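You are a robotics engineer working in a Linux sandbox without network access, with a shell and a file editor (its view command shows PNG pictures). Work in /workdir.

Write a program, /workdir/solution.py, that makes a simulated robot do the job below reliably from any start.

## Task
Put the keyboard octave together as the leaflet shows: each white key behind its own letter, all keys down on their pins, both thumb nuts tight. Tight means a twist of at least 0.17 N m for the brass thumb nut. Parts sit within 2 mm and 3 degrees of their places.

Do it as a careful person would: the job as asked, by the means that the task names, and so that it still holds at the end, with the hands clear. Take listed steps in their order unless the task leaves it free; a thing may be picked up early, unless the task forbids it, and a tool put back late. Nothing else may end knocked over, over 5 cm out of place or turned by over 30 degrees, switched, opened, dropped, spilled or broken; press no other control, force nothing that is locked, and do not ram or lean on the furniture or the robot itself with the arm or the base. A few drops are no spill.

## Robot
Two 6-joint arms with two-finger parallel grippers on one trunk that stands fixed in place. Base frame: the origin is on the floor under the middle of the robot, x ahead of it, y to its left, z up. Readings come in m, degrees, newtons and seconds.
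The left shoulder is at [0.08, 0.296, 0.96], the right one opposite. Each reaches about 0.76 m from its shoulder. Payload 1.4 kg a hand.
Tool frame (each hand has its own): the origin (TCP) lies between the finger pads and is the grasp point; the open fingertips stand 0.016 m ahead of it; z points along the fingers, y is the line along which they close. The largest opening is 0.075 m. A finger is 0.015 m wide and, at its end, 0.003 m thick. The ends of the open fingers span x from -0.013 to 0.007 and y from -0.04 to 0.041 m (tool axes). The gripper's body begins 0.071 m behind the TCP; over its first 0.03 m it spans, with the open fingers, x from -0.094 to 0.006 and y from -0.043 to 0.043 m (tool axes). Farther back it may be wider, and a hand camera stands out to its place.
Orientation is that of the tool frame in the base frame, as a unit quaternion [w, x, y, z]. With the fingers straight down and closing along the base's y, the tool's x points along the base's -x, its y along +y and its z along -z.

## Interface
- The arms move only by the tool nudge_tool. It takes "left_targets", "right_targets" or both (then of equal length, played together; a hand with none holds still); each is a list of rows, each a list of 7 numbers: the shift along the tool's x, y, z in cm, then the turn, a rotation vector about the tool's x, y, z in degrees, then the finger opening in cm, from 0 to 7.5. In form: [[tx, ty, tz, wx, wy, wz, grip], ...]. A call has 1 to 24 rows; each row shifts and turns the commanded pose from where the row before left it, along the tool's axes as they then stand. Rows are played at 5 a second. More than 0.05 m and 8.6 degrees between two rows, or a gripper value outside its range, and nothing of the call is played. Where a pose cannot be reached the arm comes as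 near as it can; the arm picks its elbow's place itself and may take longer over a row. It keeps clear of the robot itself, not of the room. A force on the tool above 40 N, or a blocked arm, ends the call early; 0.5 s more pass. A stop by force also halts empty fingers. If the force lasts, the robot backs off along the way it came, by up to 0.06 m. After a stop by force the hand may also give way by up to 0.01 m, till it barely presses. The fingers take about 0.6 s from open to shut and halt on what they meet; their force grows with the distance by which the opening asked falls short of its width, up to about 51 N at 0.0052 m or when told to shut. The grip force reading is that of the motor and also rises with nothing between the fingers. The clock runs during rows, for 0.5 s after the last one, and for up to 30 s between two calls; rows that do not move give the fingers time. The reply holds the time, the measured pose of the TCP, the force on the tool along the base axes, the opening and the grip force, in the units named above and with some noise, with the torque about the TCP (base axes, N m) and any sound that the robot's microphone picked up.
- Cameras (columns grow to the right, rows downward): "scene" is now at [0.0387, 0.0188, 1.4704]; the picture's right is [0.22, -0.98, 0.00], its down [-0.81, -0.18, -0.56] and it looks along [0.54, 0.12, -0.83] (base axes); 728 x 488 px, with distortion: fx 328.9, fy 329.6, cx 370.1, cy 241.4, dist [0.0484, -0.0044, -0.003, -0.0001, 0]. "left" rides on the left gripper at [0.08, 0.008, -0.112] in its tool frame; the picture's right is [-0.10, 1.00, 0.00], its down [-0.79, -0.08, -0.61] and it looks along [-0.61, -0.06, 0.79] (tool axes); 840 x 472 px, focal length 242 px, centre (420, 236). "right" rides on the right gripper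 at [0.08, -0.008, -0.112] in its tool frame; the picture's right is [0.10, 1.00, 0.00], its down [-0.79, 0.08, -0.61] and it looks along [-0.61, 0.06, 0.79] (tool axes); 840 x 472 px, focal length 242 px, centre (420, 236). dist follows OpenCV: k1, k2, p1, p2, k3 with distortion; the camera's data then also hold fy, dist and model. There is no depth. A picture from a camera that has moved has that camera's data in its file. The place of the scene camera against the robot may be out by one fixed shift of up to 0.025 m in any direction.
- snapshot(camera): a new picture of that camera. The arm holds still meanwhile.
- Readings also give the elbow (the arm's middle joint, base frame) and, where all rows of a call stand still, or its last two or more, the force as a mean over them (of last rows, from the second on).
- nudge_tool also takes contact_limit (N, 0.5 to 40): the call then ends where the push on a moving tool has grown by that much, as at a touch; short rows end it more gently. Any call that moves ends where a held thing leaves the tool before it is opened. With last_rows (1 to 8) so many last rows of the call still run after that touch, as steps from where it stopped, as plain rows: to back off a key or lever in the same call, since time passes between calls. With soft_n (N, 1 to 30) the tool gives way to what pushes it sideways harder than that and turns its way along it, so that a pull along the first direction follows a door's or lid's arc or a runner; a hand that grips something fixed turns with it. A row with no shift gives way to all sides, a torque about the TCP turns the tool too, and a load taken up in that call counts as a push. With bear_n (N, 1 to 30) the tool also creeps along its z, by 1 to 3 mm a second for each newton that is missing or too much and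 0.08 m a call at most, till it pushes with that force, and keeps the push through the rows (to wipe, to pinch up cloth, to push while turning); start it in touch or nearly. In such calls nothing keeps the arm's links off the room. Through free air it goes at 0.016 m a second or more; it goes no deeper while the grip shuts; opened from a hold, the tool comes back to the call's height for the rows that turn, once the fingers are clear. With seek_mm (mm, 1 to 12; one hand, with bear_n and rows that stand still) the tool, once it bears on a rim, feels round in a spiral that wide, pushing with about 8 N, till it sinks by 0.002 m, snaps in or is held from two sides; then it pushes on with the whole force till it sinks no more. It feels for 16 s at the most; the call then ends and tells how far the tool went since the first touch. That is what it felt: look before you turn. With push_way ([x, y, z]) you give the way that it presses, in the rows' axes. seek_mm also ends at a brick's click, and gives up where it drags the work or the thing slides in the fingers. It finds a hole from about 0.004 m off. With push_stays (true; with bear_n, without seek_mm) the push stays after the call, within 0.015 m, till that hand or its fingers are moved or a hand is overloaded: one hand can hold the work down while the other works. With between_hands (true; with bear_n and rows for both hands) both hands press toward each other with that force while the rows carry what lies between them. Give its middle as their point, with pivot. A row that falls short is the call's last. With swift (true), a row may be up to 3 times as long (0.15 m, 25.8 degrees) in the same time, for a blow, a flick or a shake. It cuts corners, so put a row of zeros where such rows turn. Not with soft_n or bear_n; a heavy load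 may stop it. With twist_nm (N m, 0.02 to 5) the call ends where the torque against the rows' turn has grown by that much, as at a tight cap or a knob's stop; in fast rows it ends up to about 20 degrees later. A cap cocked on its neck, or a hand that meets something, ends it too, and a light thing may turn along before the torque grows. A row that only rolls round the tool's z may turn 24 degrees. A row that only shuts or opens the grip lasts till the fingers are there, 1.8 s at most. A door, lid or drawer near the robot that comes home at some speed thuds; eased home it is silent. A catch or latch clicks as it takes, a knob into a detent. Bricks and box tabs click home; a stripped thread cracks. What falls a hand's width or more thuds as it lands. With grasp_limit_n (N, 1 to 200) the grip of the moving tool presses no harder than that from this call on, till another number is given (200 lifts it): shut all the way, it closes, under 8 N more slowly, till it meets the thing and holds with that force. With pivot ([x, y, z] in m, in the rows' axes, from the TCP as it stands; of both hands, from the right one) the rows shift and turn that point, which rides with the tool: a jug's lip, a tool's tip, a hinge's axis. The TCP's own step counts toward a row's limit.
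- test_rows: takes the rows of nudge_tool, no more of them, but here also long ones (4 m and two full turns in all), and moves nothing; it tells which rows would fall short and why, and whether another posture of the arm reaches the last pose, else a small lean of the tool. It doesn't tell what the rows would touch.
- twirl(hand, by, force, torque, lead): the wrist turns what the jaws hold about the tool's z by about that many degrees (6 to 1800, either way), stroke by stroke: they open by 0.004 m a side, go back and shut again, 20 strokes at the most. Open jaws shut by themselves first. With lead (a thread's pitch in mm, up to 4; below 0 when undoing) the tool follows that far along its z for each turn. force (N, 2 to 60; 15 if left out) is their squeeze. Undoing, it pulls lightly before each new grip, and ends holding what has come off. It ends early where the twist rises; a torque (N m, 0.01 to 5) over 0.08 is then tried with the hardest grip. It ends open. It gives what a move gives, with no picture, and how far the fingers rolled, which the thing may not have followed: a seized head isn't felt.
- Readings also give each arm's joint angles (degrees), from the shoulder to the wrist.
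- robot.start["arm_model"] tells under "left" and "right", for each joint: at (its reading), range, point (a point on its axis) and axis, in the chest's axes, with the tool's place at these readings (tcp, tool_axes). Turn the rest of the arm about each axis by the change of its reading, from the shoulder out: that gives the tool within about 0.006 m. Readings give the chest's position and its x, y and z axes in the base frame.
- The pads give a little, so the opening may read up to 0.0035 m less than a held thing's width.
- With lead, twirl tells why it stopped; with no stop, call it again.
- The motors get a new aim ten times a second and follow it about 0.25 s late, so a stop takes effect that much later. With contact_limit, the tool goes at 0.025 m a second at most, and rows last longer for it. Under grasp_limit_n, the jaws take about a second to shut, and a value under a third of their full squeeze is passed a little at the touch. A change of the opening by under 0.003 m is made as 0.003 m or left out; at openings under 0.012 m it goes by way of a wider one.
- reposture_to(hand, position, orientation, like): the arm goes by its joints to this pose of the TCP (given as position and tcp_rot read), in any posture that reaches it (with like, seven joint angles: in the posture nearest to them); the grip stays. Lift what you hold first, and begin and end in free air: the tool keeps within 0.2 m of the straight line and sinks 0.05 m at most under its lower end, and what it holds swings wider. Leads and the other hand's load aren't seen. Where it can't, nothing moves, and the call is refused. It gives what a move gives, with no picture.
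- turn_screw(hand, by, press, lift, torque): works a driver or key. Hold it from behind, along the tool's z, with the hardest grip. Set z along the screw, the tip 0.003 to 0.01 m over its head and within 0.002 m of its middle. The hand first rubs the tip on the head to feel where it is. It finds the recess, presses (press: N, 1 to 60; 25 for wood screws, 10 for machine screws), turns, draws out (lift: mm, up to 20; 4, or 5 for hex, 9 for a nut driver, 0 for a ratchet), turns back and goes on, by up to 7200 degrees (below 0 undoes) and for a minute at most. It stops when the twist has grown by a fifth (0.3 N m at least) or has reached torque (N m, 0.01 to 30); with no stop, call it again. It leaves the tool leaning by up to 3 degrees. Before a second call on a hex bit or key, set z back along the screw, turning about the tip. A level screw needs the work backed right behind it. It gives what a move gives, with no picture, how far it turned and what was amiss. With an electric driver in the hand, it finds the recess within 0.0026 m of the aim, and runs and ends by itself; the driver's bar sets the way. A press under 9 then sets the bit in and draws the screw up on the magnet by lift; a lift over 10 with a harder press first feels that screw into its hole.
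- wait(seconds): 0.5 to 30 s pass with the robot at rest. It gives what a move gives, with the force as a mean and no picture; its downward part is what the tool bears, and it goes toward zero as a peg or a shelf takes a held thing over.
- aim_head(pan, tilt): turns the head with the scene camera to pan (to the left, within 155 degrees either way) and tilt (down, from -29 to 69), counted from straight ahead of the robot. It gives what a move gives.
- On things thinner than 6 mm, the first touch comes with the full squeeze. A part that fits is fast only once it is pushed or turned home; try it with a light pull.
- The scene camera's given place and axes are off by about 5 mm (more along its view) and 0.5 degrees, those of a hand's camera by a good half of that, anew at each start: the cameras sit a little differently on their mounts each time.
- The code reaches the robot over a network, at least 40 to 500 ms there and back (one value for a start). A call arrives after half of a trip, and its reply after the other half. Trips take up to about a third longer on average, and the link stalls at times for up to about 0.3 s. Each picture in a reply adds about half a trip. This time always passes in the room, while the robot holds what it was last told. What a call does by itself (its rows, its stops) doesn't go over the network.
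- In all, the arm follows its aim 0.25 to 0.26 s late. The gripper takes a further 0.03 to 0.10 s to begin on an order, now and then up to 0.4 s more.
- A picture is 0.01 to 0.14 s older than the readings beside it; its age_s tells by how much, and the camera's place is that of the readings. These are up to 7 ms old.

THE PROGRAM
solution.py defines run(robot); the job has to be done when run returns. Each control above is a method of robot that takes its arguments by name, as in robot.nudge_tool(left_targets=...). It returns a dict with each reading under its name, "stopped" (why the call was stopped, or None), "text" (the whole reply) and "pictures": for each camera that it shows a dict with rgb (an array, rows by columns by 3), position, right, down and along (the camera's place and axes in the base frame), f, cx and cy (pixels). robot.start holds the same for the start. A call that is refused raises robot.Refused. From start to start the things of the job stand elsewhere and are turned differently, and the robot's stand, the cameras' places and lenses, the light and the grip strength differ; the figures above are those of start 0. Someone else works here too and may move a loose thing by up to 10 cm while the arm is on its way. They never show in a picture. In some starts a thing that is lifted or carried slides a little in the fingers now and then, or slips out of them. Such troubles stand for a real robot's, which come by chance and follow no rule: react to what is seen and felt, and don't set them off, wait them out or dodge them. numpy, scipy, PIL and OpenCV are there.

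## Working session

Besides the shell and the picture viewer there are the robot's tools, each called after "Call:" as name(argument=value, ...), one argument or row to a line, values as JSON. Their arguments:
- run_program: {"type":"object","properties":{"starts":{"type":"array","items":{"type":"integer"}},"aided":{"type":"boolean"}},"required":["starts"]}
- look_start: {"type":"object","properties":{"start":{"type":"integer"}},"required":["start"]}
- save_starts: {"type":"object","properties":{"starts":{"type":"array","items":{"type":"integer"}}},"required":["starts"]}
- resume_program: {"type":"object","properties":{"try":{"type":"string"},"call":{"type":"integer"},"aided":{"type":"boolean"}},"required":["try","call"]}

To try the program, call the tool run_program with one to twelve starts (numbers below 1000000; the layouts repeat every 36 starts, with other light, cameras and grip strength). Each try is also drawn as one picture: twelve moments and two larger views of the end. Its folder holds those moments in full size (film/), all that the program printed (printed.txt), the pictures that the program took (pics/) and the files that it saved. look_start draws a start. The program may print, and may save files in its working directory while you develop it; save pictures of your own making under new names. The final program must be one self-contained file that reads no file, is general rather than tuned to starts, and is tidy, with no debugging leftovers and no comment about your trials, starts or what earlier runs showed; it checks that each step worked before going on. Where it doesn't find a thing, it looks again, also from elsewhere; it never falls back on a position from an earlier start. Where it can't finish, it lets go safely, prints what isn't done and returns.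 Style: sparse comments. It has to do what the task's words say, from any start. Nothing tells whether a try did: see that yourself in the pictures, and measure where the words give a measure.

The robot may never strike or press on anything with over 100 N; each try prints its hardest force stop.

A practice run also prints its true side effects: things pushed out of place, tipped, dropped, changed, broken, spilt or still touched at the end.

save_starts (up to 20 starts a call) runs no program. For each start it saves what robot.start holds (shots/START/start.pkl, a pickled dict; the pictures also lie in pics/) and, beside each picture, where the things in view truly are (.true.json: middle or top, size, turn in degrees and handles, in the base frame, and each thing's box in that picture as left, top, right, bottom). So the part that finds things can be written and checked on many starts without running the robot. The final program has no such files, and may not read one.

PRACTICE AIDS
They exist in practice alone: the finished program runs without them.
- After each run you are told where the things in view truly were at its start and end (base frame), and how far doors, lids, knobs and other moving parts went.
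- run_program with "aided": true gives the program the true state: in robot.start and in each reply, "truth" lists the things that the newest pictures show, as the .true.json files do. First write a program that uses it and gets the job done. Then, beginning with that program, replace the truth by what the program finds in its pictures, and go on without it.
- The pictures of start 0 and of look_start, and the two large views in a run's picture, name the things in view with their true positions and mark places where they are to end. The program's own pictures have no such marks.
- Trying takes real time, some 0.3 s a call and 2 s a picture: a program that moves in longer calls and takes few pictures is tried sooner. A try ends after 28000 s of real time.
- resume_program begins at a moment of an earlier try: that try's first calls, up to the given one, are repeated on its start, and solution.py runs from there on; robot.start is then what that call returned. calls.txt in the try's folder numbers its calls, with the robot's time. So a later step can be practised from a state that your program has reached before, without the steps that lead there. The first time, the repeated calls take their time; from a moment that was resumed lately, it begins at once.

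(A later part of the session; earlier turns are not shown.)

```bash
cd /workdir; cat src/g_plan.py src/h_map.py
```

```text
# ---------------------------------------------------------------- planning

class Part(Node):
    def __init__(self, kind, local, parent=None):
        super().__init__(local, SHAPES[kind], parent)
        self.kind, self.merit = kind, 0.0

    @property
    def middle(self):
        return apply(self.world, middle_of(self.kind))


def middle_of(kind):
    corners = np.vstack(SHAPES[kind].corners)
    return (corners.min(0) + corners.max(0)) / 2 * [1, 1, 0]


def alike(kind):
    """The turns that leave a part of this kind as it was."""
    return np.array(LIKENESS.get(kind, [EYE]))


def body_points(kind):
    """Points on the underside of a part."""
    low, high = (np.array([f(c, axis=0) for c in SHAPES[kind].corners]) for f in (np.min, np.max))
    return np.array([(x, y, 0.0) for a, b in zip(low, high) if a[2] < 5
                     for x in np.linspace(a[0], b[0], int((b[0] - a[0]) / 11) + 2)
                     for y in np.linspace(a[1], b[1], int((b[1] - a[1]) / 15) + 2)])


def hull_points(kind):
    """Points on all sides of a part."""
    return np.vstack([body_points(kind), np.vstack(SHAPES[kind].corners)])


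def hand_points(arm, opening):
    """Points on the fingers, and a little outside the gripper's body and the camera."""
    finger = [(6, 17), (6, 9), (6, 0), (6, -12), (6, -27), (7, -45), (-7.7, 13), (-15, 5), (-23, -4), (-34, -16), (-48, -32)]
    points = [(x, side * (opening / 2 + y), z) for x, z in finger for side in (1, -1)
              for y in (0, np.interp(z, [-42, -11.5, 17], [20, 7.7, 3]))]
    wide = 47 + opening / 4
    points += [(x, y, -54 + min(x + 50, 0) / 4) for x in np.linspace(-98, 15, 7) for y in np.linspace(-wide, wide, 7)]
    housing = [(x + 9 * (1 if arm.name == "right" else -1), y, z) for x in (-23, -8, 8, 23) for y in (-23, 0, 23) for z in (-26, 3)]
    return np.vstack([points, apply(arm.mount, housing)])


def finger_pose(x, y, z, yaw, tilt):
    """The tool's pose that has the lowest corner of the fingers at this place."""
    return shift(x, y, z) @ grip_axes(yaw, tilt) @ shift(-6, 0, -17)


class Grasp:
    """A hold of a part: along is where the finger ends lie on it, and tip how high."""

    def __init__(self, along, tip, tilt, width, yaw=0, aside=0.0, final=False, cost=0.0):
        self.pose = finger_pose(along, aside, tip, yaw, tilt)
        self.tip, self.tilt, self.width, self.final = tip, tilt, width, final
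        self.cost, self.seating = cost + ((tilt - 20) / 30) ** 2, 0.0


def grasps_of(kind):
    out = []
    for tilt in (5, 12, 20, 28, 36, 42, 47, 51):
        if kind in LETTERS:
            i = LETTERS.index(kind)
            tip = 10.0 if kind == "F" else 4.0
            out += [Grasp(x + tilt / 4, tip, tilt, TAILS[i], final=tilt < 45, cost=cost) for x, cost in ((-30, 0), (-46, 0.5))]
            out += [Grasp(x, 4, tilt, TAILS[i], yaw, cost=0.3) for x, yaw in ((-62, 0), (-45, 180), (-10, 180), (16, 180))]
            out += [Grasp(-113, 4, tilt, 22.5, 0, head_y(i), cost=0.3), Grasp(-95, 4, tilt, 22.5, 180, head_y(i), cost=0.3)]
        elif kind == "black":
            out += [Grasp(x, 17.5, tilt, 10.2, final=tilt < 45, cost=cost) for x, cost in ((-22, 0), (-38, 0.5))]
            out += [Grasp(x, 17.5, tilt, 10.2, yaw, cost=0.3) for x, yaw in ((-64, 0), (-18, 180), (-45, 180))]
        elif kind == "cheek":
            out += [Grasp(x + 0.45 * tilt, 13, tilt, 26.8, final=tilt < 45, cost=cost) for x, cost in ((-46, 0), (-62, 0.6))]
            out += [Grasp(x, 9, tilt, 26.8, cost=cost) for x, cost in ((-75, 0.2), (-100, 0.5), (-122, 1.0))]
        elif kind == "rail":
            out += [Grasp(x, 4, tilt, 17.8, final=tilt < 40, cost=cost) for x, cost in ((-55, 0), (-30, 0.3), (-78, 0.4), (0, 0.8))]
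        else:
            out.append(Grasp(tilt / 8 - 6, 3.5, tilt, 23.5, final=tilt < 50))
    return out


class Relief:
    """How high things stand on the table, on a grid."""
    CORNER, CELL, SIZE = np.array([100.0, -760.0]), 2.0, (450, 720)

    def __init__(self, things, clutter):
        self.heights = clutter.astype(np.float32)
        for thing in things:
            self.add(thing)
        self.grow()

    @classmethod
    def cells(cls, points):
        return (points[..., :2] - cls.CORNER) / cls.CELL

    @classmethod
    def patch(cls, points):
        mask = np.zeros(cls.SIZE, np.uint8)
        return cv2.fillConvexPoly(mask, cv2.convexHull(np.round(cls.cells(points)[:, ::-1]).astype(np.int32)), 1) > 0

    def add(self, thing):
        solids = list(thing.shape.corners)
        if thing.kind == "leaflet":
            solids = [np.array([(x, y, (a + 12) * 1.73) for x in (a - 6, 240) for y in (-218, 218)]) for a in range(0, 150, 12)]
        if thing.kind == "frame":
            solids += [np.array([(x + dx, y, z) for dx in (-3, 3) for y in (-80, 80)])
                       for x, z in ((PIN_X, PIN_TOP), (1.7, GUIDE_TOP), (-46.4, GUIDE_TOP))]
            solids += [np.array([(STUD_X + dx, y + dy, STUD_TOP) for dx in (-6, 6) for dy in (-6, 6)]) for y in (STUD_Y, -STUD_Y)]
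        for corners in solids:
            corners = apply(thing.world, corners)
            self.heights = np.maximum(self.heights, self.patch(corners) * np.float32(corners[:, 2].max() - TABLE))

    def grow(self):
        self.grown = [cv2.dilate(self.heights, cv2.getStructuringElement(cv2.MORPH_ELLIPSE, (n, n))) for n in (3, 9, 17)]

    @classmethod
    def sample(cls, layer, poses, points):
        """The layer's values under these points at each pose, and the points' heights."""
        world = points.astype(np.float32) @ poses[:, :3, :3].transpose(0, 2, 1).astype(np.float32) + poses[:, None, :3, 3]
        cells = np.clip(np.round(cls.cells(world)).astype(int), 0, np.array(cls.SIZE) - 1)
        return layer[cells[..., 0], cells[..., 1]], world[..., 2] - TABLE

    def room(self, poses, points, margin=0):
        """The least height of the points above what stands under them, at each pose."""
        under, height = self.sample(self.grown[margin], poses, points)
        return (height - under).min(1)


def widen(mask, mm):
    size = 2 * int(mm / Relief.CELL) + 1
    return cv2.dilate(mask.astype(np.uint8), cv2.getStructuringElement(cv2.MORPH_ELLIPSE, (size, size))) > 0


def strain(arm, tools, opening, relief=None):
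    """What it costs to bring the tool to each pose from above. It is infinite where that can't be done."""
    slack = np.minimum(arm.slack(tools), arm.slack(shift(z=40) @ tools))
    cost = np.where(slack > 7, 10 / np.maximum(slack, 1), np.inf)
    able = np.nonzero(slack > 7)[0]
    if relief is not None and len(able):
        points = hand_points(arm, opening)
        cost[able] += np.where(relief.room(tools[able], points) > 0, relief.room(tools[able], points, 1) <= 0, np.inf)
    return cost


class Planner:
    """Finds holds and resting places that lead a part of one kind to its seat."""

    def __init__(self, holds, kind, relief, ground, parking):
        self.holds, self.kind, self.relief, self.ground, self.parking = holds, kind, relief, ground, parking

    def table(self, poses, relief):
        """Costs of each hold at each pose, and the likeness of the pose that it suits best. The seat has no relief."""
        options = poses[:, None] @ alike(self.kind)
        costs = np.full((len(self.holds),) + options.shape[:2], np.inf)
        for cost, (arm, grasp) in zip(costs, self.holds):
            if grasp.final or relief:
                tools = options.reshape(-1, 4, 4) @ grasp.pose
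                seating = 0.0 if relief else grasp.seating + arm.stretch(tools)
                cost[:] = (grasp.cost + seating + strain(arm, tools, grasp.width + 10, relief)).reshape(cost.shape)
        return costs.min(2), options[np.arange(len(poses)), costs.argmin(2)]

    def spots(self):
        """Free resting places and their costs."""
        yaws = [0] if self.kind == "nut" else range(0, 360 // len(alike(self.kind)), 15)
        cells = np.argwhere(self.ground[::8, ::8] & (self.relief.grown[1][::8, ::8] == 0)) * 8 * Relief.CELL + Relief.CORNER
        poses = np.concatenate([np.tile(shift(z=TABLE) @ turn(z=yaw) @ shift(*-middle_of(self.kind)), (len(cells), 1, 1))
                                for yaw in yaws])
        poses[:, :2, 3] += np.tile(cells, (len(yaws), 1))
        points = body_points(self.kind)
        poses = poses[Relief.sample(self.ground, poses, points)[0].all(1) & (self.relief.room(poses, points, 1) > -1)]
        costs = 0.7 * (self.relief.room(poses, points, 2) < -1)
        keep = np.random.default_rng(0).permutation(len(poses))[:2500 // len(alike(self.kind))]
        return poses[keep], costs[keep]

    def routes(self, seat, stops):
        """For each hold the cost of the rest of the way, and where it sets the part down (None is the seat)."""
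        cost = self.table(seat[None], None)[0][:, 0]
        ends = [None] * len(cost)
        if stops:
            poses, extra = self.spots()
            table, turned = self.table(poses, self.relief)
            for _ in range(stops if len(poses) else 0):
                onward = table + (table + cost[:, None]).min(0) + extra + 4
                for i, spot in enumerate(onward.argmin(1)):
                    if onward[i, spot] < cost[i] or self.parking:
                        cost[i], ends[i] = onward[i, spot], turned[i, spot]
        return cost, ends

    def carry(self, start, seat, relief=None):
        """The first leg from start: cost, arm, grasp, the pose to take the part for and where to set it down."""
        first, turned = (t[:, 0] for t in self.table(start[None], relief or self.relief))
        best = (np.inf,)
        for stops in ((2,) if self.parking else (0, 2)) if np.isfinite(first).any() else ():
            if best[0] > 7:
                cost, ends = self.routes(seat, stops)
                cost = cost + first + np.array([np.inf if self.parking and end is None else 0 for end in ends])
                i = cost.argmin()
                best = (cost[i], *self.holds[i], turned[i], ends[i])
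        return best if np.isfinite(best[0]) else None

    def drag(self, start):
        """A way to draw a part nearer with a fingertip on its top: the arm and the tool's first and last pose."""
        corners = np.vstack(SHAPES[self.kind].corners)
        low, high = corners.min(0), corners.max(0)
        top = 16.0 if self.kind in LETTERS else high[2]
        ends = {"nut": [(0, 0)], "black": [(-68, 0), (-12, 0)]}.get(self.kind, [(low[0] + 15, 0), (high[0] - 15, 0)])
        middle, points, options = middle_of(self.kind), body_points(self.kind), []
        for arm in {arm for arm, _ in self.holds}:
            for x, y in ends:
                spot = np.array([x, middle[1] if x < middle[0] else y, top])
                first = apply(start, spot)
                radial = np.degrees(np.arctan2(*(first - arm.chain.points[0])[1::-1]))
                for way in radial + np.arange(-60, 61, 15):
                    poses = trail(start, spot, middle, -turn(z=way)[:3, 0] * 10, 15)
                    hits = np.cumsum(self.relief.room(poses, points) < -1)
                    for n in (5, 9, 14):
                        for tilt in (30, 40, 48, 54):
                            tools = np.array([finger_pose(*apply(p, spot), radial, tilt) for p in poses[:n + 1:n // 4]]
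                                             + [finger_pose(*apply(poses[n], spot), radial, tilt)])
                            cost = strain(arm, tools, 0, self.relief).max() + tilt / 30 + n / 15 + hits[n] / 2
                            if np.isfinite(cost) and Relief.sample(self.ground, poses[n:n + 1], points)[0].mean() > 0.7:
                                options.append((cost, poses[n], arm, tools[0], tools[-1]))
        if not options:
            return None
        after = self.table(np.array([option[1] for option in options]), self.relief)[0].min(0)
        return options[np.argmin(np.minimum(after, 9) + [option[0] for option in options])][2:]


def trail(start, spot, middle, step, count):
    """The poses of a part that is drawn along by one spot, and swings in behind it."""
    poses = [start]
    for _ in range(count):
        point = apply(poses[-1], spot)
        lever = (point - apply(poses[-1], middle)) * [1.6, 1.6, 0]
        swing = np.degrees(np.cross(lever, step)[2] / (lever @ lever + 400))
        poses.append(shift(*point + step) @ turn(z=swing) @ shift(*-point) @ poses[-1])
    return np.array(poses)


def seats():
    """Name, kind and pose on the frame of each part, in the leaflet's order."""
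    out = [(f"key {k}", k, shift(PIN_X, y, FELT)) for k, y in zip(LETTERS, WHITE_Y)]
    out += [(f"black key {k} sharp", "black", shift(PIN_X, y, FELT)) for k, y in zip("CDFGA", BLACK_Y)]
    sides = (("left", STUD_Y), ("right", -STUD_Y))
    out += [(f"{side} cheek block", "cheek", shift(STUD_X, y, BOARD)) for side, y in sides]
    out += [("stop rail", "rail", shift(STUD_X, 0, CHEEK_TOP) @ turn(z=90))]
    return out + [(f"{side} thumb nut", "nut", shift(STUD_X, y, RAIL_TOP)) for side, y in sides]


# ---------------------------------------------------------------- searching the whole table

WHITE = (0.92, -0.35, -0.23)
TINTS = {"black": (-0.29, -0.28, -0.26), "cheek": (0.01, 0.10, 0.03), "rail": (0.32, -0.08, 0.09),
         "nut": (0.05, -0.09, 0.47), "frame": (-0.18, 0.42, -0.34)}
TINT_NOISE = np.array([0.16, 0.04, 0.05])
HUES = dict(zip(LETTERS, (-7, 25, 72, 150, 204, 254, 286)))
PLAY = np.r_[0.3, 0.25, 0.15, np.radians([0.3, 0.1, 0.2])]
ON_TABLE = np.r_[6, 6, 0.01, 1e-4, 1e-4, np.radians(6)]


def stencil(kind):
    """A filter that adds up a thing's own colour and takes off the same colour round it, with its height."""
    solids, height = SHAPES[kind].corners, np.vstack(SHAPES[kind].corners)[:, 2].max() * 0.7
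    if kind == "frame":
        solids, height = solids[1:4], FELT
    elif kind == "leaflet":
        solids, height = [plane(0, 24, -212, 212, 0, 4)], 0
    elif kind in LETTERS:
        solids = [np.minimum(corners, (-8, 99, 99)) for corners in solids]
    middle = middle_of(kind) * (kind != "leaflet")
    half = int(np.linalg.norm((np.vstack(solids) - middle)[:, :2], axis=1).max() / Relief.CELL) + 8
    inside = np.zeros((2 * half + 1,) * 2, np.uint8)
    for corners in solids:
        cells = (corners - middle)[:, 1::-1] / Relief.CELL + half
        cv2.fillConvexPoly(inside, cv2.convexHull(np.round(cells * 16).astype(np.int32)), 1, shift=4)
    gap = cv2.distanceTransform(1 - inside, cv2.DIST_L2, 3)
    outside = (gap > 1.5) & (gap < 5.5)
    if kind == "leaflet":
        outside[half + 12:] = False
    return (inside / inside.sum() - outside / outside.sum()).astype(np.float32), middle, height


class Chart:
    """A picture laid flat on the table."""
    GRID = np.dstack([np.moveaxis(np.indices(Relief.SIZE), 0, -1) * Relief.CELL + Relief.CORNER, np.full(Relief.SIZE, TABLE)])

    def __init__(self, view, screens=()):
        self.view, self.screens = view, list(screens)
        self.tints = view.tints(plane(300, 700, -400, 400, TABLE, 10), screens).astype(np.float32)
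        coarse = self.GRID[::3, ::3]
        shown = view.shows(coarse.reshape(-1, 3), screens).reshape(coarse.shape[:2])
        self.shown = np.repeat(np.repeat(shown, 3, 0), 3, 1)

    def flat(self, height=0.0):
        uv = self.view.pixels(self.GRID + height * UP).astype(np.float32)
        return cv2.remap(self.tints, uv, None, cv2.INTER_LINEAR) * self.shown[..., None]

    def outlines(self, kind, yaws):
        """For each turn, how well the four edges of a bar's top show round each cell."""
        corners = np.vstack(SHAPES[kind].corners)
        half = np.ptp(corners, axis=0)[:2] / 2 / Relief.CELL
        tints = cv2.GaussianBlur(self.flat(corners[:, 2].max()) / np.float32([0.06, 0.03, 0.04]), (0, 0), 0.8)
        gx, gy = cv2.Sobel(tints, -1, 0, 1) / 8, cv2.Sobel(tints, -1, 1, 0) / 8
        xx, xy, yy, size = (gx * gx).sum(2), (gx * gy).sum(2), (gy * gy).sum(2), int(np.linalg.norm(half)) + 3
        for yaw in yaws:
            sides = []
            for k in (0, 1):
                c, s = turn(z=yaw + 90 * k)[:2, 0].tolist()
                power = c * c * xx + 2 * c * s * xy + s * s * yy
                edge = power / (power + 0.25) * (power / (xx + yy + 1e-6)) ** 2
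                for sign in (1, -1):
                    ends = size + sign * half[k] * np.array([s, c]) + np.outer([-0.9, 0.9], [c, -s]) * half[1 - k]
                    line = cv2.polylines(np.zeros((2 * size + 1,) * 2, np.uint8), [np.int32(ends * 16)], False, 255, 1, cv2.LINE_AA, 4)
                    sides.append(cv2.filter2D(edge, -1, line / np.float32(line.sum())))
            yield np.sqrt(np.maximum(np.minimum(*sides[2:]) * (sides[0] + sides[1]) / 2, 0))

    def hidden(self, thing, height):
        """The cells at which a thing hides what lies at this height."""
        eye = self.view.camera.world[:3, 3]
        rays = [apply(thing.world, corners) - eye for corners in thing.shape.corners]
        return np.any([Relief.patch(eye + ray * (TABLE + height - eye[2]) / ray[:, 2:]) for ray in rays], axis=0)

    def candidates(self, kind, count, odds):
        """The places that suit a thing of this kind best, as (value, pose). Bare wood needs its outline too."""
        kernel, middle, height = stencil(kind)
        tints, own = self.flat(height) / TINT_NOISE, TINTS.get(kind, WHITE) / TINT_NOISE
        share = tints @ own / (own @ own)
        aside = np.linalg.norm(tints - share[..., None] * own, axis=2) / (2 + 0.3 * np.linalg.norm(own))
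        likeness = (np.clip(share, 0, 1) * np.exp(-0.5 * aside ** 2)).astype(np.float32)
        yaws = {"nut": [0], "frame": range(-48, 49, 3), "leaflet": range(-24, 25, 2)}.get(
            kind, range(0, 360 // len(alike(kind)), 5))
        best, turns, half = np.zeros(Relief.SIZE, np.float32), np.zeros(Relief.SIZE), len(kernel) // 2
        outlines = self.outlines(kind, yaws) if kind in ("cheek", "rail") else None
        for yaw in yaws:
            value = cv2.filter2D(likeness, -1, cv2.warpAffine(kernel, cv2.getRotationMatrix2D((half, half), yaw, 1), kernel.shape))
            value = (value if outlines is None else 0.5 * value + 0.8 * next(outlines) ** 2) * odds
            turns[value > best], best = yaw, np.maximum(best, value)
        out = []
        while len(out) < count and best.max() > 0.12:
            cell = np.unravel_index(best.argmax(), best.shape)
            out.append((best[cell], pose(self.GRID[cell]) @ turn(z=turns[cell]) @ shift(*-middle)))
            near = np.vstack(SHAPES[kind].corners) * [1, 0.3, 1]
            best[widen(Relief.patch(apply(out[-1][1], near)), 12)] = 0
        return out

    def detect(self, kinds, count, odds, known, memory=()):
        """Up to count things that have one of these shapes and stand clear of the known ones, the surest first."""
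        found, out = [], []
        options = [(value, kind, place) for kind in kinds for value, place in self.candidates(kind, count + 3, odds)]
        options += [(0.36, part.kind, part.world) for part in memory]
        for value, kind, place in sorted(options, key=lambda option: -option[0]):
            if len(kinds) == 1 or not any(overlap(Part(kind, place), other) for other in found):
                for part in [Part(kind, place)] + [Part(kind, place @ reversal(kind))] * (kind == "black"):
                    part.sigma = ON_TABLE
                    find(self.view, part, known, self.screens, [(6, 1), (3, 1), (0, 0), (0, 0), (0, 0), (3, 1.5)], 1)
                    part.merit, part.sigma = value * part.score ** 2 * min(1.0, part.seen / (2 if kind == "nut" else 8)), None
                    found.append(part)
        for part in sorted(found, key=lambda item: -item.merit):
            if len(out) < count and part.merit > 0.08 and not any(overlap(part, other) for other in out + known):
                out.append(part)
        return out

    def front_edge(self, frame):
        """Where the table ends before the frame, along the frame's x."""
        xs = np.arange(-110.0, -420.0, -1.0)
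        points = apply(frame.world, [[(x, y, 0) for y in range(-330, 331, 6)] for x in xs])
        colours = np.log(np.maximum(self.view.colours(self.view.pixels(points)), 0) + 6)
        steps = np.percentile(np.linalg.norm(colours[6:] - colours[:-6], axis=2), 35, axis=1)
        first = np.argmax(steps > 0.16)
        return xs[3 + first + steps[first:first + 5].argmax()]

    def clutter(self, explained):
        """Where something else than the bare table shows."""
        tints = cv2.GaussianBlur(self.flat(), (0, 0), 1.5)
        odd = (np.linalg.norm(tints[..., 1:], axis=2) > 0.25) | (tints[..., 0] > 0.45)
        return widen(cv2.morphologyEx((odd & ~explained).astype(np.uint8), cv2.MORPH_OPEN, np.ones((4, 4))), 12)


def footprint(thing, margin=0):
    return widen(Relief.patch(apply(thing.world, np.vstack(thing.shape.corners))), margin)


def overlap(a, b):
    """Whether much of a lies on b's ground."""
    if b.kind == "leaflet" or np.linalg.norm(a.middle - b.middle) > 260:
        return False
    return Relief.sample(footprint(b), a.world[None], body_points(a.kind) * [1, 0.5, 1])[0].mean() > 0.4


def reversal(kind):
    return shift(*2 * middle_of(kind)) @ turn(z=180)


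def hue_misses(view, key, letters):
    """By how many degrees the hue of a white key's dot differs from the hue of each letter."""
    y = head_y(LETTERS.index(key.kind))
    spots = (plane(-4.5, 4.5, -4.5, 4.5, 16, 1.5) + (DOT_X, y, 0), plane(-92, -84, -5, 5, 16, 2) + (0, y, 0))
    dot, white = (view.colours(view.pixels(apply(key.world, s))).mean(0) + 1 for s in spots)
    red, green, blue = dot / white
    return np.abs(wrap(np.degrees(np.arctan2(green - blue, red - green)) - np.array([HUES[k] for k in letters])))


def name_keys(view, keys, letters):
    """Gives the white keys those of these letters that suit their dots best."""
    misses = np.array([hue_misses(view, key, letters) for key in keys]).reshape(-1, len(letters))
    pairs = zip(*linear_sum_assignment(np.minimum(misses, 70) ** 2))
    return [Part(letters[j], keys[i].local) for i, j in pairs if misses[i, j] < 60]


class Bench:
    """What is known of the things on the table."""

    def __init__(self):
        self.frame = self.leaflet = self.table = self.ground = self.clutter = None
        self.todo, self.loose, self.doubts, self.head_fix = seats(), [], [], EYE
        self.fitted, self.memory = [], []

    def things(self, without=None):
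        return [thing for thing in self.loose + [self.frame, self.leaflet] if thing not in (without, None)]

    def relief(self, without=None, extra=()):
        return Relief(self.things(without) + list(extra), self.clutter)

    def missing(self):
        kinds = [kind for _, kind, _ in self.todo]
        for part in self.loose:
            kinds.remove(part.kind)
        return kinds

    def count(self, number):
        """Counts so many parts of the leaflet as fitted."""
        self.todo, self.fitted = seats()[number:], [(kind, seat) for _, kind, seat in seats()[:number]]
        self.frame.shape = frame_shape()
        for kind, seat in self.fitted:
            self.frame.shape.join(SHAPES[kind], seat)

    def bodies(self):
        """The bare frame and the fitted parts, each free within its play."""
        return [Node(self.frame.world, SHAPES["frame"])] + [
            Node(self.frame.world @ seat, SHAPES[kind], sigma=PLAY) for kind, seat in self.fitted]

    def find_frame(self, chart):
        if not self.fitted:
            found = chart.detect(["frame"], 1, 1.0, [])
            if found:
                self.frame, self.frame.shape = found[0], frame_shape()
            return bool(found)
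        last, self.frame.sigma = self.frame.local, ON_TABLE
        for reach, step, angle in ((4, 2, 0), (108, 4, 30)):
            self.frame.local = last
            find(chart.view, self.frame, [], chart.screens, [(reach, step)] * 2 + [(0, 0)] * 3 + [(angle, 3)])
            if self.frame.score > 0.6:
                break
        else:
            self.frame.local = last
        self.frame.sigma = None
        return self.frame.score > 0.6

    def level(self, view, things):
        """Finds the height and the lean of the scene camera from things of known size."""
        given = inv(self.head_fix) @ view.camera.world
        head = Node(pose(given[:3, 3]), sigma=np.r_[0.01, 0.01, 20, np.radians([0.5, 0.5, 0.001])])
        head.local = self.head_fix @ head.prior
        view.camera = Node(inv(head.prior) @ given, parent=head)
        for thing in things:
            thing.prior, thing.sigma = thing.local, ON_TABLE * [5, 5, 1, 1, 1, 1]
        fit([(view, things, [])], (3, 2, 2, 1.5))
        for thing in things:
            thing.sigma = None
        self.head_fix, view.camera = head.local @ inv(head.prior), Node(view.camera.world)

    def find_table(self, chart):
        """The table as far as its front edge and the leaflet show it."""
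        local = apply(inv(self.frame.world), Chart.GRID)
        self.table = local[..., 0] > chart.front_edge(self.frame)
        for value, place in chart.candidates("leaflet", 1, (local[..., 0] > 90) & (np.abs(local[..., 1]) < 400)):
            if value > 0.3:
                self.leaflet = Part("leaflet", place)
                self.table &= chart.view.clear(Chart.GRID.reshape(-1, 3), [self.leaflet]).reshape(Relief.SIZE)

    def find_parts(self, chart):
        """Adds what the chart shows of the missing parts."""
        away = np.linalg.norm(Chart.GRID - self.frame.world[:3, 3], axis=2)
        odds = np.exp(-(away / 700) ** 4) * self.table * ~footprint(self.frame) * ~widen(chart.hidden(self.frame, 10), 4)
        for place in self.doubts:
            odds *= np.where(np.linalg.norm(Chart.GRID - place, axis=2) < 20, 0.5, 1)
        if self.clutter is not None:
            odds *= np.where(self.clutter > 0, 0.6, 1)
        missing = self.missing()
        memory = [part for part in self.memory if all(np.linalg.norm(part.middle - place) > 20 for place in self.doubts)]
        letters = [kind for kind in missing if kind in LETTERS]
        if letters:
            keys = chart.detect("CDE", len(letters), odds, self.things(), [part for part in memory if part.kind in letters])
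            self.loose += name_keys(chart.view, keys, letters)
        for kind in ("black", "rail", "cheek", "nut"):
            if kind in missing:
                self.loose += chart.detect([kind], missing.count(kind), odds, self.things(), [p for p in memory if p.kind == kind])

    def find_ground(self, chart):
        """Where other things stand, and where a part may be set down."""
        corners = np.vstack([apply(t.world, np.vstack(t.shape.corners)) for t in self.things(self.leaflet)])
        explained = widen(Relief.patch(corners), 24)
        ground = Relief.patch(np.vstack([corners, corners - 150 * self.frame.world[:3, 0]]))
        self.ground = ground & ~widen(~self.table, 4)
        self.clutter = (chart.clutter(explained | widen(~self.table, 10)) & ~self.ground) * 60.0
```

```bash
cd /workdir; sed -n 1,400p src/j_job.py
```

```text
# ---------------------------------------------------------------- the job

TIP = np.array([6.0, 0.0, 17.0])
PARKED = np.array([-78.0, 6.0, 92.0, 70.0, 90.0, 0.0])
OUTLOOKS = [(-30, 0, 150, 0, 15, 75), (-50, 40, 130, -25, 25, 30), (-60, -40, 130, 25, 5, 75), (-20, 20, 125, -10, 35, 14),
            (-70, 0, 170, 40, 10, 50), (-50, 0, 130, -40, 10, 75)]
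IN_HAND = np.r_[2.0, 0.5, 2.0, np.radians([0.5, 2.0, 0.5])]
DETOURS = [(0, 0), (0, 0), (-0.9, 0), (0.9, 0), (0, 0.8), (0, -0.8), (-1.8, 0), (1.8, 0), (-1, 1), (1, -1), (-1, -1), (1, 1)]
ON_STUDS = ("cheek", "rail", "nut")
SWEEPS = [(90, 6), (0, 6), (60, 8), (120, 8), (90, 8)]
STROKE_PACE = np.array([2.0, 2.5, 4.0, 7.0, 9.0, 16.0])
NUT_GAP, THREAD, TWIST = 40.0, 1.0, 0.32
NEAREST = 450.0  # x to which the frame is drawn
OUTWARD = 0.7  # mm by which a stud lies farther out than it seems when only the keys beside it show


class Mislaid(Trouble):
    """A thing is not where it was thought to be."""


class Absent(Mislaid):
    """A part that was fitted doesn't show on its seat."""


def fitting(kind):
    """The part's first hole, a point at its other end, the heights at which these meet something,
    and the height at which the fingers let go."""
    if kind == "cheek":
        return (0, 0, 0), (DOWEL_X - STUD_X, 0, 0), STUD_TOP - BOARD, 18.5, 8.0
    if kind == "rail":
        return (-STUD_Y, 0, 0), (STUD_Y, 0, 0), STUD_TOP - CHEEK_TOP, STUD_TOP - CHEEK_TOP, 3.0
    if kind == "nut":
        return (0, 0, 0), (0, 0, 0), STUD_TOP - RAIL_TOP, 0.0, 0.0
    return (0, 0, 0), (-75 if kind == "black" else -120, 0, 0), PIN_TOP - FELT, 16.0, 6.8 if kind == "F" else 0.5


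class Hand(Arm):
    """An arm at work on the bench."""

    def __init__(self, robot, name, bench):
        super().__init__(robot, name)
        self.bench, self.parked, self.frame_fix = bench, False, EYE
        self.target = self.held = self.grasp = self.origin = None

    def points(self):
        out = hand_points(self, max(self.opening, self.grip))
        return out if self.held is None else np.vstack([out, apply(self.held.local, hull_points(self.held.kind))])

    def travel(self, goal):
        """Goes to a pose or to joint readings, raised by the shoulder as far as it takes to clear everything."""
        end = goal if goal.ndim == 1 else self.joints(goal, 1.0)
        if end is None:
            raise Trouble(f"the {self.name} arm can't reach its goal")
        relief, points, lift = self.bench.relief(), self.points(), np.zeros(6)
        way = np.linspace(self.q, end, 30)
        while lift[1] > -24 and relief.room(np.array([self.model(q + lift) for q in way]), points, 2).min() < 10:
            lift[1] -= 1.5
        self.parked, self.load = False, np.zeros(6)
        self.swing(*([way[0] + lift, end + lift, end] if lift.any() else [end]))
        self.check_hold()

    def park(self):
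        if not self.parked:
            self.swing(self.q - [0, np.clip((980 - self.pose[2, 3]) / 8, 0, 22), 0, 0, 0, 0], PARKED)
            self.parked = True

    def widest(self, goal, openings):
        """The first of these openings at which the hand has room at a pose."""
        relief = self.bench.relief(self.target)
        return next((o for o in openings if relief.room(goal[None], hand_points(self, o + 3))[0] > 0), openings[-1])

    def calibrate(self):
        """Learns the errors of the arm and its camera from pictures of the fingers and the bare frame."""
        frame, shots, sights, agreeing = self.bench.frame, [], [], 0
        centre = frame.world[:3, 3]
        bearing = np.degrees(np.arctan2(*(centre - self.chain.points[0])[1::-1]))
        for x, y, z, yaw, tilt, opening in OUTLOOKS:
            goals = (shift(*centre) @ turn(z=0.6 * bearing) @ shift(x - back, y, z) @ grip_axes(yaw, tilt) for back in range(0, 300, 20))
            end = next((q for q in map(self.joints, goals) if q is not None), None)
            if end is not None:
                self.grip, self.parked = opening, False
                self.swing(end)
                shots.append((*self.look((20, 4)), self.q, self.opening))
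        if len(shots) < 4:
            raise Trouble("the frame is out of reach")
        fit_mount(self, [(shot[0], shot[4]) for shot in shots])
        for view, tool, hand, q, _ in shots:
            tool.local = tool.prior = self.model(q)
            find_hand(view, tool, frame, [hand], (17, 3.2) if len(sights) < 2 else (5, 1.2))
            fit([(view, [frame], [hand])], (2, 1.5, 1.5))
            if frame.score > 0.7:
                sights.append((q, tool))
                agreeing = fit_arm(self, sights)
        self.park()
        if agreeing < 4:
            raise Mislaid(f"the {self.name} camera doesn't make out the frame")

    def locate(self, part, reach):
        """Looks at a part on the table and ties the arm's model to it."""
        view, tool, hand = self.look()
        tool.sigma, expected, others, found = None, part.middle, self.bench.things(part), []
        screens = [hand] + [other for other in others if other is self.bench.frame]
        for size in (reach, 1.9 * reach):
            spans = [(size, 1.25 * size / reach)] * 2 + [(0, 0)] * 3 + [(0.6 * size * (part.kind != "nut"), 1.2 * size / reach)]
            for flip in [EYE] + [reversal(part.kind)] * (part.kind == "black" and reach > 5):
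                seen = Part(part.kind, part.local @ flip)
                seen.sigma = np.r_[8, 8, 0.3 * reach + 1, np.radians([0.4, 0.4, 8])]
                find(view, seen, [], screens, spans)
                found.append((seen.score - 0.05 * (size > reach), flip is EYE, seen))
            _, straight, seen = max(found, key=lambda item: item[0])
            if seen.score > 0.8:
                break
        if seen.score < 0.6 or seen.seen < 12:
            self.bench.doubts.append(expected)
            raise Mislaid(f"the {describe(part.kind)} is not where it was")
        error = expected - seen.middle
        self.fix, part.local = shift(*error) @ self.fix, shift(*error) @ seen.local
        if part.kind in LETTERS and view.shows(apply(seen.world, [(DOT_X, 0, 17)]), [hand])[0]:
            misses = hue_misses(view, seen, LETTERS)
            if misses[LETTERS.index(part.kind)] > misses.min() + 10:
                raise Mislaid(f"the {describe(part.kind)} has another key's dot")
        return straight

    def pick(self, part, grasp):
        """Takes a part from the table. It is False if the part turns out to lie the other way round."""
        goal, self.fix, self.target = part.world @ grasp.pose, EYE, part
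        self.grip = self.widest(shift(z=35) @ goal, [60, 45, grasp.width + 12])
        self.travel(shift(z=40) @ goal)
        if not self.locate(part, 15):
            return False
        self.grip = self.widest(part.world @ grasp.pose, grasp.width + np.array([20, 15, 10]))
        self.move(shift(z=max(16, 32 - grasp.tip)) @ part.world @ grasp.pose, pace=15)
        self.locate(part, 4)
        goal = part.world @ grasp.pose
        self.move(shift(z=12) @ goal, goal, pace=8)
        self.settle(goal, TIP, (2, 1.5, 0.9, 1.5, 1.5, 1.5), tries=6)
        self.squeeze(0)
        x, _, z = (inv(self.pose @ inv(grasp.pose)) @ part.world)[:3, 3]
        self.bench.loose.remove(part)
        self.held, self.grasp = Part(part.kind, inv(grasp.pose) @ shift(x, 0, z)), grasp
        self.origin = part.world, self.fix
        self.check_hold()
        self.rise(30)
        self.held.merit = 1.0
        self.find_held(*self.look())
        if abs((grasp.pose @ self.held.local)[2, 3]) > 5.5:
            raise Mislaid(f"the {describe(part.kind)} sits badly in the fingers")
        return True

    def grips(self):
        return abs(self.opening + 1 - self.grasp.width) < 3

    def check_hold(self):
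        if self.held is not None and not self.grips():
            kind, self.held = self.held.kind, None
            raise Mislaid(f"the {describe(kind)} is not between the fingers")

    def find_held(self, view, tool, hand, least=0.45):
        """Finds how the part lies in the fingers, and searches if it has slid."""
        self.check_hold()
        held, sigma, found, screens = self.held, tool.sigma, [], [hand, self.bench.frame]
        held.parent, held.sigma, tool.sigma = tool, IN_HAND, None
        x, _, z, _, pitch, _ = twist(self.grasp.pose @ held.local)
        start = inv(self.grasp.pose) @ untwist(np.array([x, 0, z, 0, pitch, 0]))
        for reach, handicap in ((0, 0), (6, 0.035), (22, 0.08)):
            held.local = held.prior = start
            if reach:
                find(view, held, [], screens, [(reach, 1.25), (0, 0), (0.6 * reach, 1.5), (0, 0), (reach, 2), (0, 0)])
            else:
                fit([(view, [held], screens)], (3, 2, 1.5))
            found.append((held.score - handicap, held.local, held.prior))
            if reach and max(found, key=lambda item: item[0])[0] > 0.85 * held.merit:
                break
        held.score, held.local, held.prior = max(found, key=lambda item: item[0])
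        held.merit, tool.sigma = max(held.score, 0.9 * held.merit), sigma
        if held.score < least:
            raise Trouble(f"the {describe(held.kind)} can't be made out in the fingers")

    def let_go(self):
        self.held = None
        self.relax()
        self.squeeze(self.grasp.width + 5)
        self.rise(36, 10)

    def set_down(self, place, anyhow=False):
        kind = self.held.kind
        self.travel(shift(z=35) @ place @ inv(self.held.local))
        self.find_held(*self.look(), least=0.0)
        local = self.held.local
        self.move(shift(z=12) @ place @ inv(local), pace=10)
        self.settle(shift(z=12) @ place @ inv(local), apply(local, middle_of(kind)), (2, 2, 3, 1, 1, 1), tries=5)
        self.move(shift(z=-4) @ place @ inv(local), pace=5, learn=False)
        lying = self.pose @ local
        if apply(lying, middle_of(kind))[2] > TABLE + 7.5 and not anyhow:
            self.bench.ground = self.bench.ground & ~footprint(Part(kind, place))
            raise Mislaid(f"something lies where the {describe(kind)} was to go")
        self.bench.loose.append(Part(kind, shift(*lying[:2, 3], TABLE) @ turn(z=heading(lying))))
        self.let_go()

    def withdraw(self):
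        """Lays what is held where it came from, and takes the open fingers clear."""
        if self.held is not None and self.grips():
            self.rise(np.clip(TABLE + 85 - (self.pose @ self.held.local)[2, 3], 1, 70), 8)
            place, self.fix = self.origin
            self.set_down(place, True)
        elif not self.parked:
            self.held = None
            self.squeeze(max(self.grip, self.opening + 6))
            self.rise(40)

    def drag(self, part, first, last):
        """Draws a part nearer with the shut fingers on its top."""
        self.grip, self.fix, self.target = 50, EYE, part
        spot = apply(inv(part.world) @ first, TIP)
        self.travel(shift(z=30) @ first)
        self.locate(part, 15)
        first = shift(*apply(part.world, spot) - apply(first, TIP)) @ first
        self.squeeze(0)
        self.move(shift(z=6) @ first, pace=10)
        self.settle(shift(z=6) @ first, TIP, (2, 2, 2, 3, 3, 3), tries=5)
        self.move(shift(z=-8) @ first, pace=6, learn=False)
        self.follow([self.joints(shift(z=-8) @ between(first, last, s), 0.0) for s in paces(first, last, 10, True)], learn=False)
        self.rise(35)

    def sight(self, wide=False, screens=()):
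        """Looks at the frame and what is held, and ties the arm's model to the frame."""
        view, tool, hand = self.look((4.0, 0.8) if wide else (2.0, 0.4))
        frame, guess, found = self.bench.frame, tool.local, []
        screens = [hand, *screens] + ([] if self.held is None else [Node(self.held.local, self.held.shape, tool, margin=1.0)])
        for reach in (0, 7.5, 15)[wide:]:
            seen = Node(frame.world, frame.shape, sigma=np.r_[3, 3, 3, np.radians([0.5, 0.5, 1])])
            tool.local, tool.sigma, sigma = guess, None, tool.sigma
            if reach:
                find(view, seen, [], screens, [(reach, 1.25), (reach, 1.25), (4, 2), (0, 0), (0, 0), (reach / 6, 1.2)])
            tool.local = tool.prior = frame.world @ inv(seen.world) @ guess
            tool.sigma, bodies = sigma, self.bench.bodies()
            fit([(view, bodies, screens)], (4, 2.5, 1.5, 1.5))
            found.append((np.average([b.score for b in bodies], weights=[b.seen + 0.01 for b in bodies]), tool.local))
            if found[-1][0] > (0.78 if reach else 0.87):
                break
        frame.score, tool.local = max(found, key=lambda item: item[0])
        if frame.score < 0.6:
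            raise Mislaid("the frame is not where it was")
        self.frame_fix = self.fix = tool.local @ inv(self.pose) @ self.fix
        if self.held is not None:
            self.find_held(view, tool, hand)
        return view, hand

    def align(self, place, point, scale, glide=False, rounds=5):
        """Brings a point of the held part to where it is when the part has this pose."""
        for _ in range(rounds):
            goal, at = place @ inv(self.held.local), apply(self.held.local, point)
            if np.abs(self.miss(goal, at, scale, glide)[0]).max() < 1.3:
                return
            if np.abs(self.miss(goal, at, (3, 3, 4, 2.5, 2.5, 2.5))[0]).max() > 1:
                self.move(goal, pace=6, learn=False)
            self.settle(goal, at, scale, glide, 2 * rounds)
            self.sight()

    def spot(self, point, seat):
        """How far a point of the held part is from its place."""
        return apply(inv(seat) @ self.pose @ self.held.local, point) - point

    def work_down(self, place, hole, end=None):
        """Lowers the held part to a pose, and sweeps it about under a light push while one of its holes catches."""
        swings = []
        for angle, size in SWEEPS:
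            goal = place @ inv(self.held.local)
            self.move(goal, *[swing @ goal for swing in swings], pace=2.5, learn=False)
            self.sight()
            if self.spot(hole, place)[2] > 2.8:
                swing = shift(*turn(z=angle)[:3, 0] * size)
            elif end is not None and self.spot(end, place)[2] > 2.8:
                swing = shift(*place[:3, 0] * (angle % 90 - 15) / 15) @ about(apply(place, hole), turn(z=size / 3))
            else:
                return True
            swings = [swing, inv(swing), EYE]
        return False

    def thread(self, seat):
        """Gets the held part's first hole over its pin."""
        kind = self.held.kind
        hole, _, meets, _, _ = fitting(kind)
        lean, depth = about(hole, turn(y=-3.0 * (kind == "rail"))), 8.5 if kind == "nut" else 5.0
        self.fix = self.frame_fix
        self.travel(seat @ shift(z=meets + 14) @ lean @ inv(self.held.local))
        self.sight(wide=True)
        for x, y in DETOURS:
            arc, touch = self.arc(apply(self.held.local, hole)), seat @ shift(x, y, meets) @ lean
            self.align(shift(*arc * 3 / arc[2]) @ touch, hole, (0.5, 0.42, 1.2, 1.2, 1.2, 0.7), True)
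            self.dip(apply(self.held.local, hole), seat[2, 3] + meets - 3)
            if kind in ON_STUDS:
                self.work_down(shift(z=-depth) @ touch, hole)
            else:
                if self.spot(hole, seat)[2] < meets - 0.8:
                    self.lower(shift(z=-depth) @ touch @ inv(self.held.local), apply(self.held.local, hole), 1.5, 6)
                self.sight()
            spot = self.spot(hole, seat)
            if spot[2] < meets - depth + (2.8 if kind == "nut" else 2.5) and np.abs(spot[:2]).max() < 4:
                return
            self.move(shift(z=4.5) @ touch @ inv(self.held.local), pace=5, learn=False)
            self.sight()
        raise Trouble(f"the {describe(kind)} doesn't go onto its pin")

    def pass_ledge(self, seat, hole, end=None):
        """Works the held part past the shoulders of its studs. If it stays caught, it is lifted and centred anew."""
        ledge = SHANK_TOP - (inv(self.bench.frame.world) @ seat)[2, 3]
        if max(self.spot(point, seat)[2] for point in (hole, end or hole)) < ledge - 3.2:
            return True
        if self.work_down(seat @ shift(z=ledge - 6), hole, end):
            return True
        self.move(seat @ shift(z=ledge + 3) @ inv(self.held.local), pace=5, learn=False)
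        self.sight()
        self.align(seat @ shift(z=ledge + 3), hole, (0.5, 0.5, 1.5, 1.0, 1.0, 0.5), rounds=2)
        return False

    def seat(self, seat):
        """Turns the threaded part about its pin till it is in line, and lowers it."""
        kind = self.held.kind
        hole, end, _, meets, rest = fitting(kind)
        length = end[0] - hole[0]
        lean = shift(z=-8) @ about(hole, turn(y=-2.4)) if kind == "rail" else EYE
        for side in (0, 0, 0.7, -0.7, 1.4, -1.4):
            if kind == "cheek" and not self.pass_ledge(seat, hole):
                continue
            x, y, _ = np.clip(self.spot(hole, seat), -1.2, 1.2) * (kind != "rail")
            lined = seat @ shift(x, y) @ about(hole, turn(z=np.degrees((side - y) / length)))
            if self.spot(end, seat)[2] > meets - 2.5 or kind not in ON_STUDS:
                self.align(lined @ shift(z=meets + 2.5) @ lean, hole, (1.6, 1.0, 1.5, 1.3, 1.0, np.degrees(0.5 / abs(length))), rounds=3)
            if kind in ON_STUDS and self.spot(end, seat)[2] > meets - 4 and not self.work_down(lined @ shift(z=meets - 6), hole, end):
                continue
            if kind == "rail" and not self.pass_ledge(lined, hole, end):
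                continue
            self.lower(lined @ shift(z=rest) @ inv(self.held.local), apply(self.held.local, hole))
            self.sight()
            if max(self.spot(hole, seat)[2], self.spot(end, seat)[2]) < {"cheek": 14.0, "F": 9.8}.get(kind, 7.5):
                return
        raise Trouble(f"the {describe(kind)} doesn't go down")

    def insert(self, seat):
        kind = self.held.kind
        aimed = seat @ shift(y=OUTWARD * (kind == "cheek") * np.sign((inv(self.bench.frame.world) @ seat)[1, 3]))
        self.thread(aimed)
        if kind != "nut":
            self.seat(aimed)

    def inspect(self, kind, seat, wide=False):
        """The pose of the part fitted last against its seat."""
        part, seated, others = Part(kind, seat), Part(kind, seat), self.bench.bodies()[:-1]
        part.sigma, seated.sigma = np.r_[1, 1, 4, np.radians([1, 3, 1])], 2 * PLAY
        view, hand = self.sight(wide, [Node(seat, part.shape, margin=3.0)])
        fit([(view, [seated], others + [hand])], (2, 1.5))
        find(view, part, others, [hand], [(0, 0), (0, 0), (10, 1), (0, 0), (5, 1), (0, 0)])
        if seated.score > part.score - {"nut": 0.0, "black": 0.16}.get(kind, 0.1):
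            part = seated
        lying = inv(seat) @ part.world
        if part.score < 0.5 or lying[2, 3] < -4:
            raise Absent(f"the {describe(kind)} is not on its seat")
        return lying

    def press(self, point):
        """Pushes down on a point with the shut fingers."""
        yaw = heading(self.bench.frame.world)
        ways = [(aside, tilt) for aside in (0, -20, 20, -40, 40) for tilt in range(12, 50, 6)]
        goals = np.array([finger_pose(*point, yaw + aside, tilt) for aside, tilt in ways])
        goal = goals[np.argmin(strain(self, goals, 0) + [abs(aside) / 60 + tilt / 40 for aside, tilt in ways])]
        self.travel(shift(z=30) @ goal)
        self.sight(wide=True)
        self.squeeze(0)
        self.move(shift(z=16) @ goal, pace=12)
        self.settle(shift(z=16) @ goal, TIP, (2, 1, 2, 3, 3, 3), tries=6)
        self.move(shift(z=-16) @ goal, pace=5, learn=False)
        self.move(shift(z=36) @ goal, pace=12)

    def confirm(self, kind, seat):
        """Makes sure that the part fitted last is down, and presses it if it isn't."""
        hole, end = fitting(kind)[:2]
        self.grip, self.fix, wide = 60, self.frame_fix, self.parked
        if wide:
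            self.travel(shift(z=np.random.default_rng().uniform(25, 40)) @ seat @ self.grasp.pose)
        for attempt in range(4):
            self.squeeze(60)
            heights = apply(self.inspect(kind, seat, wide), [hole, end])[:, 2]
            if heights.max() < (2.0 if kind in ON_STUDS else 1.5) + 0.5 * attempt:
                return
            spot = np.add(hole, np.subtract(end, hole) * (0.3 if heights[0] > heights[1] else 0.6))
            self.press(apply(seat, (*spot[:2], np.vstack(SHAPES[kind].corners)[:, 2].max())))
        raise Trouble(f"the {describe(kind)} stays up")

    def span(self, seat, grasp, relief):
        """The widest range of turns about a stud that the hand can make with this grasp, from its counterclockwise end."""
        turns = np.arange(110, -111, -5)
        tools = np.array([seat @ turn(z=a) @ grasp.pose for a in turns])
        free = np.minimum(self.slack(tools), self.slack(shift(z=30) @ tools)) > 6
        free &= relief.room(shift(z=8) @ tools, hand_points(self, NUT_GAP)) > 0
        runs = np.split(turns, np.nonzero(np.diff(free))[0] + 1)[int(not free[0])::2]
        return max(runs, key=len, default=turns[:1])
```

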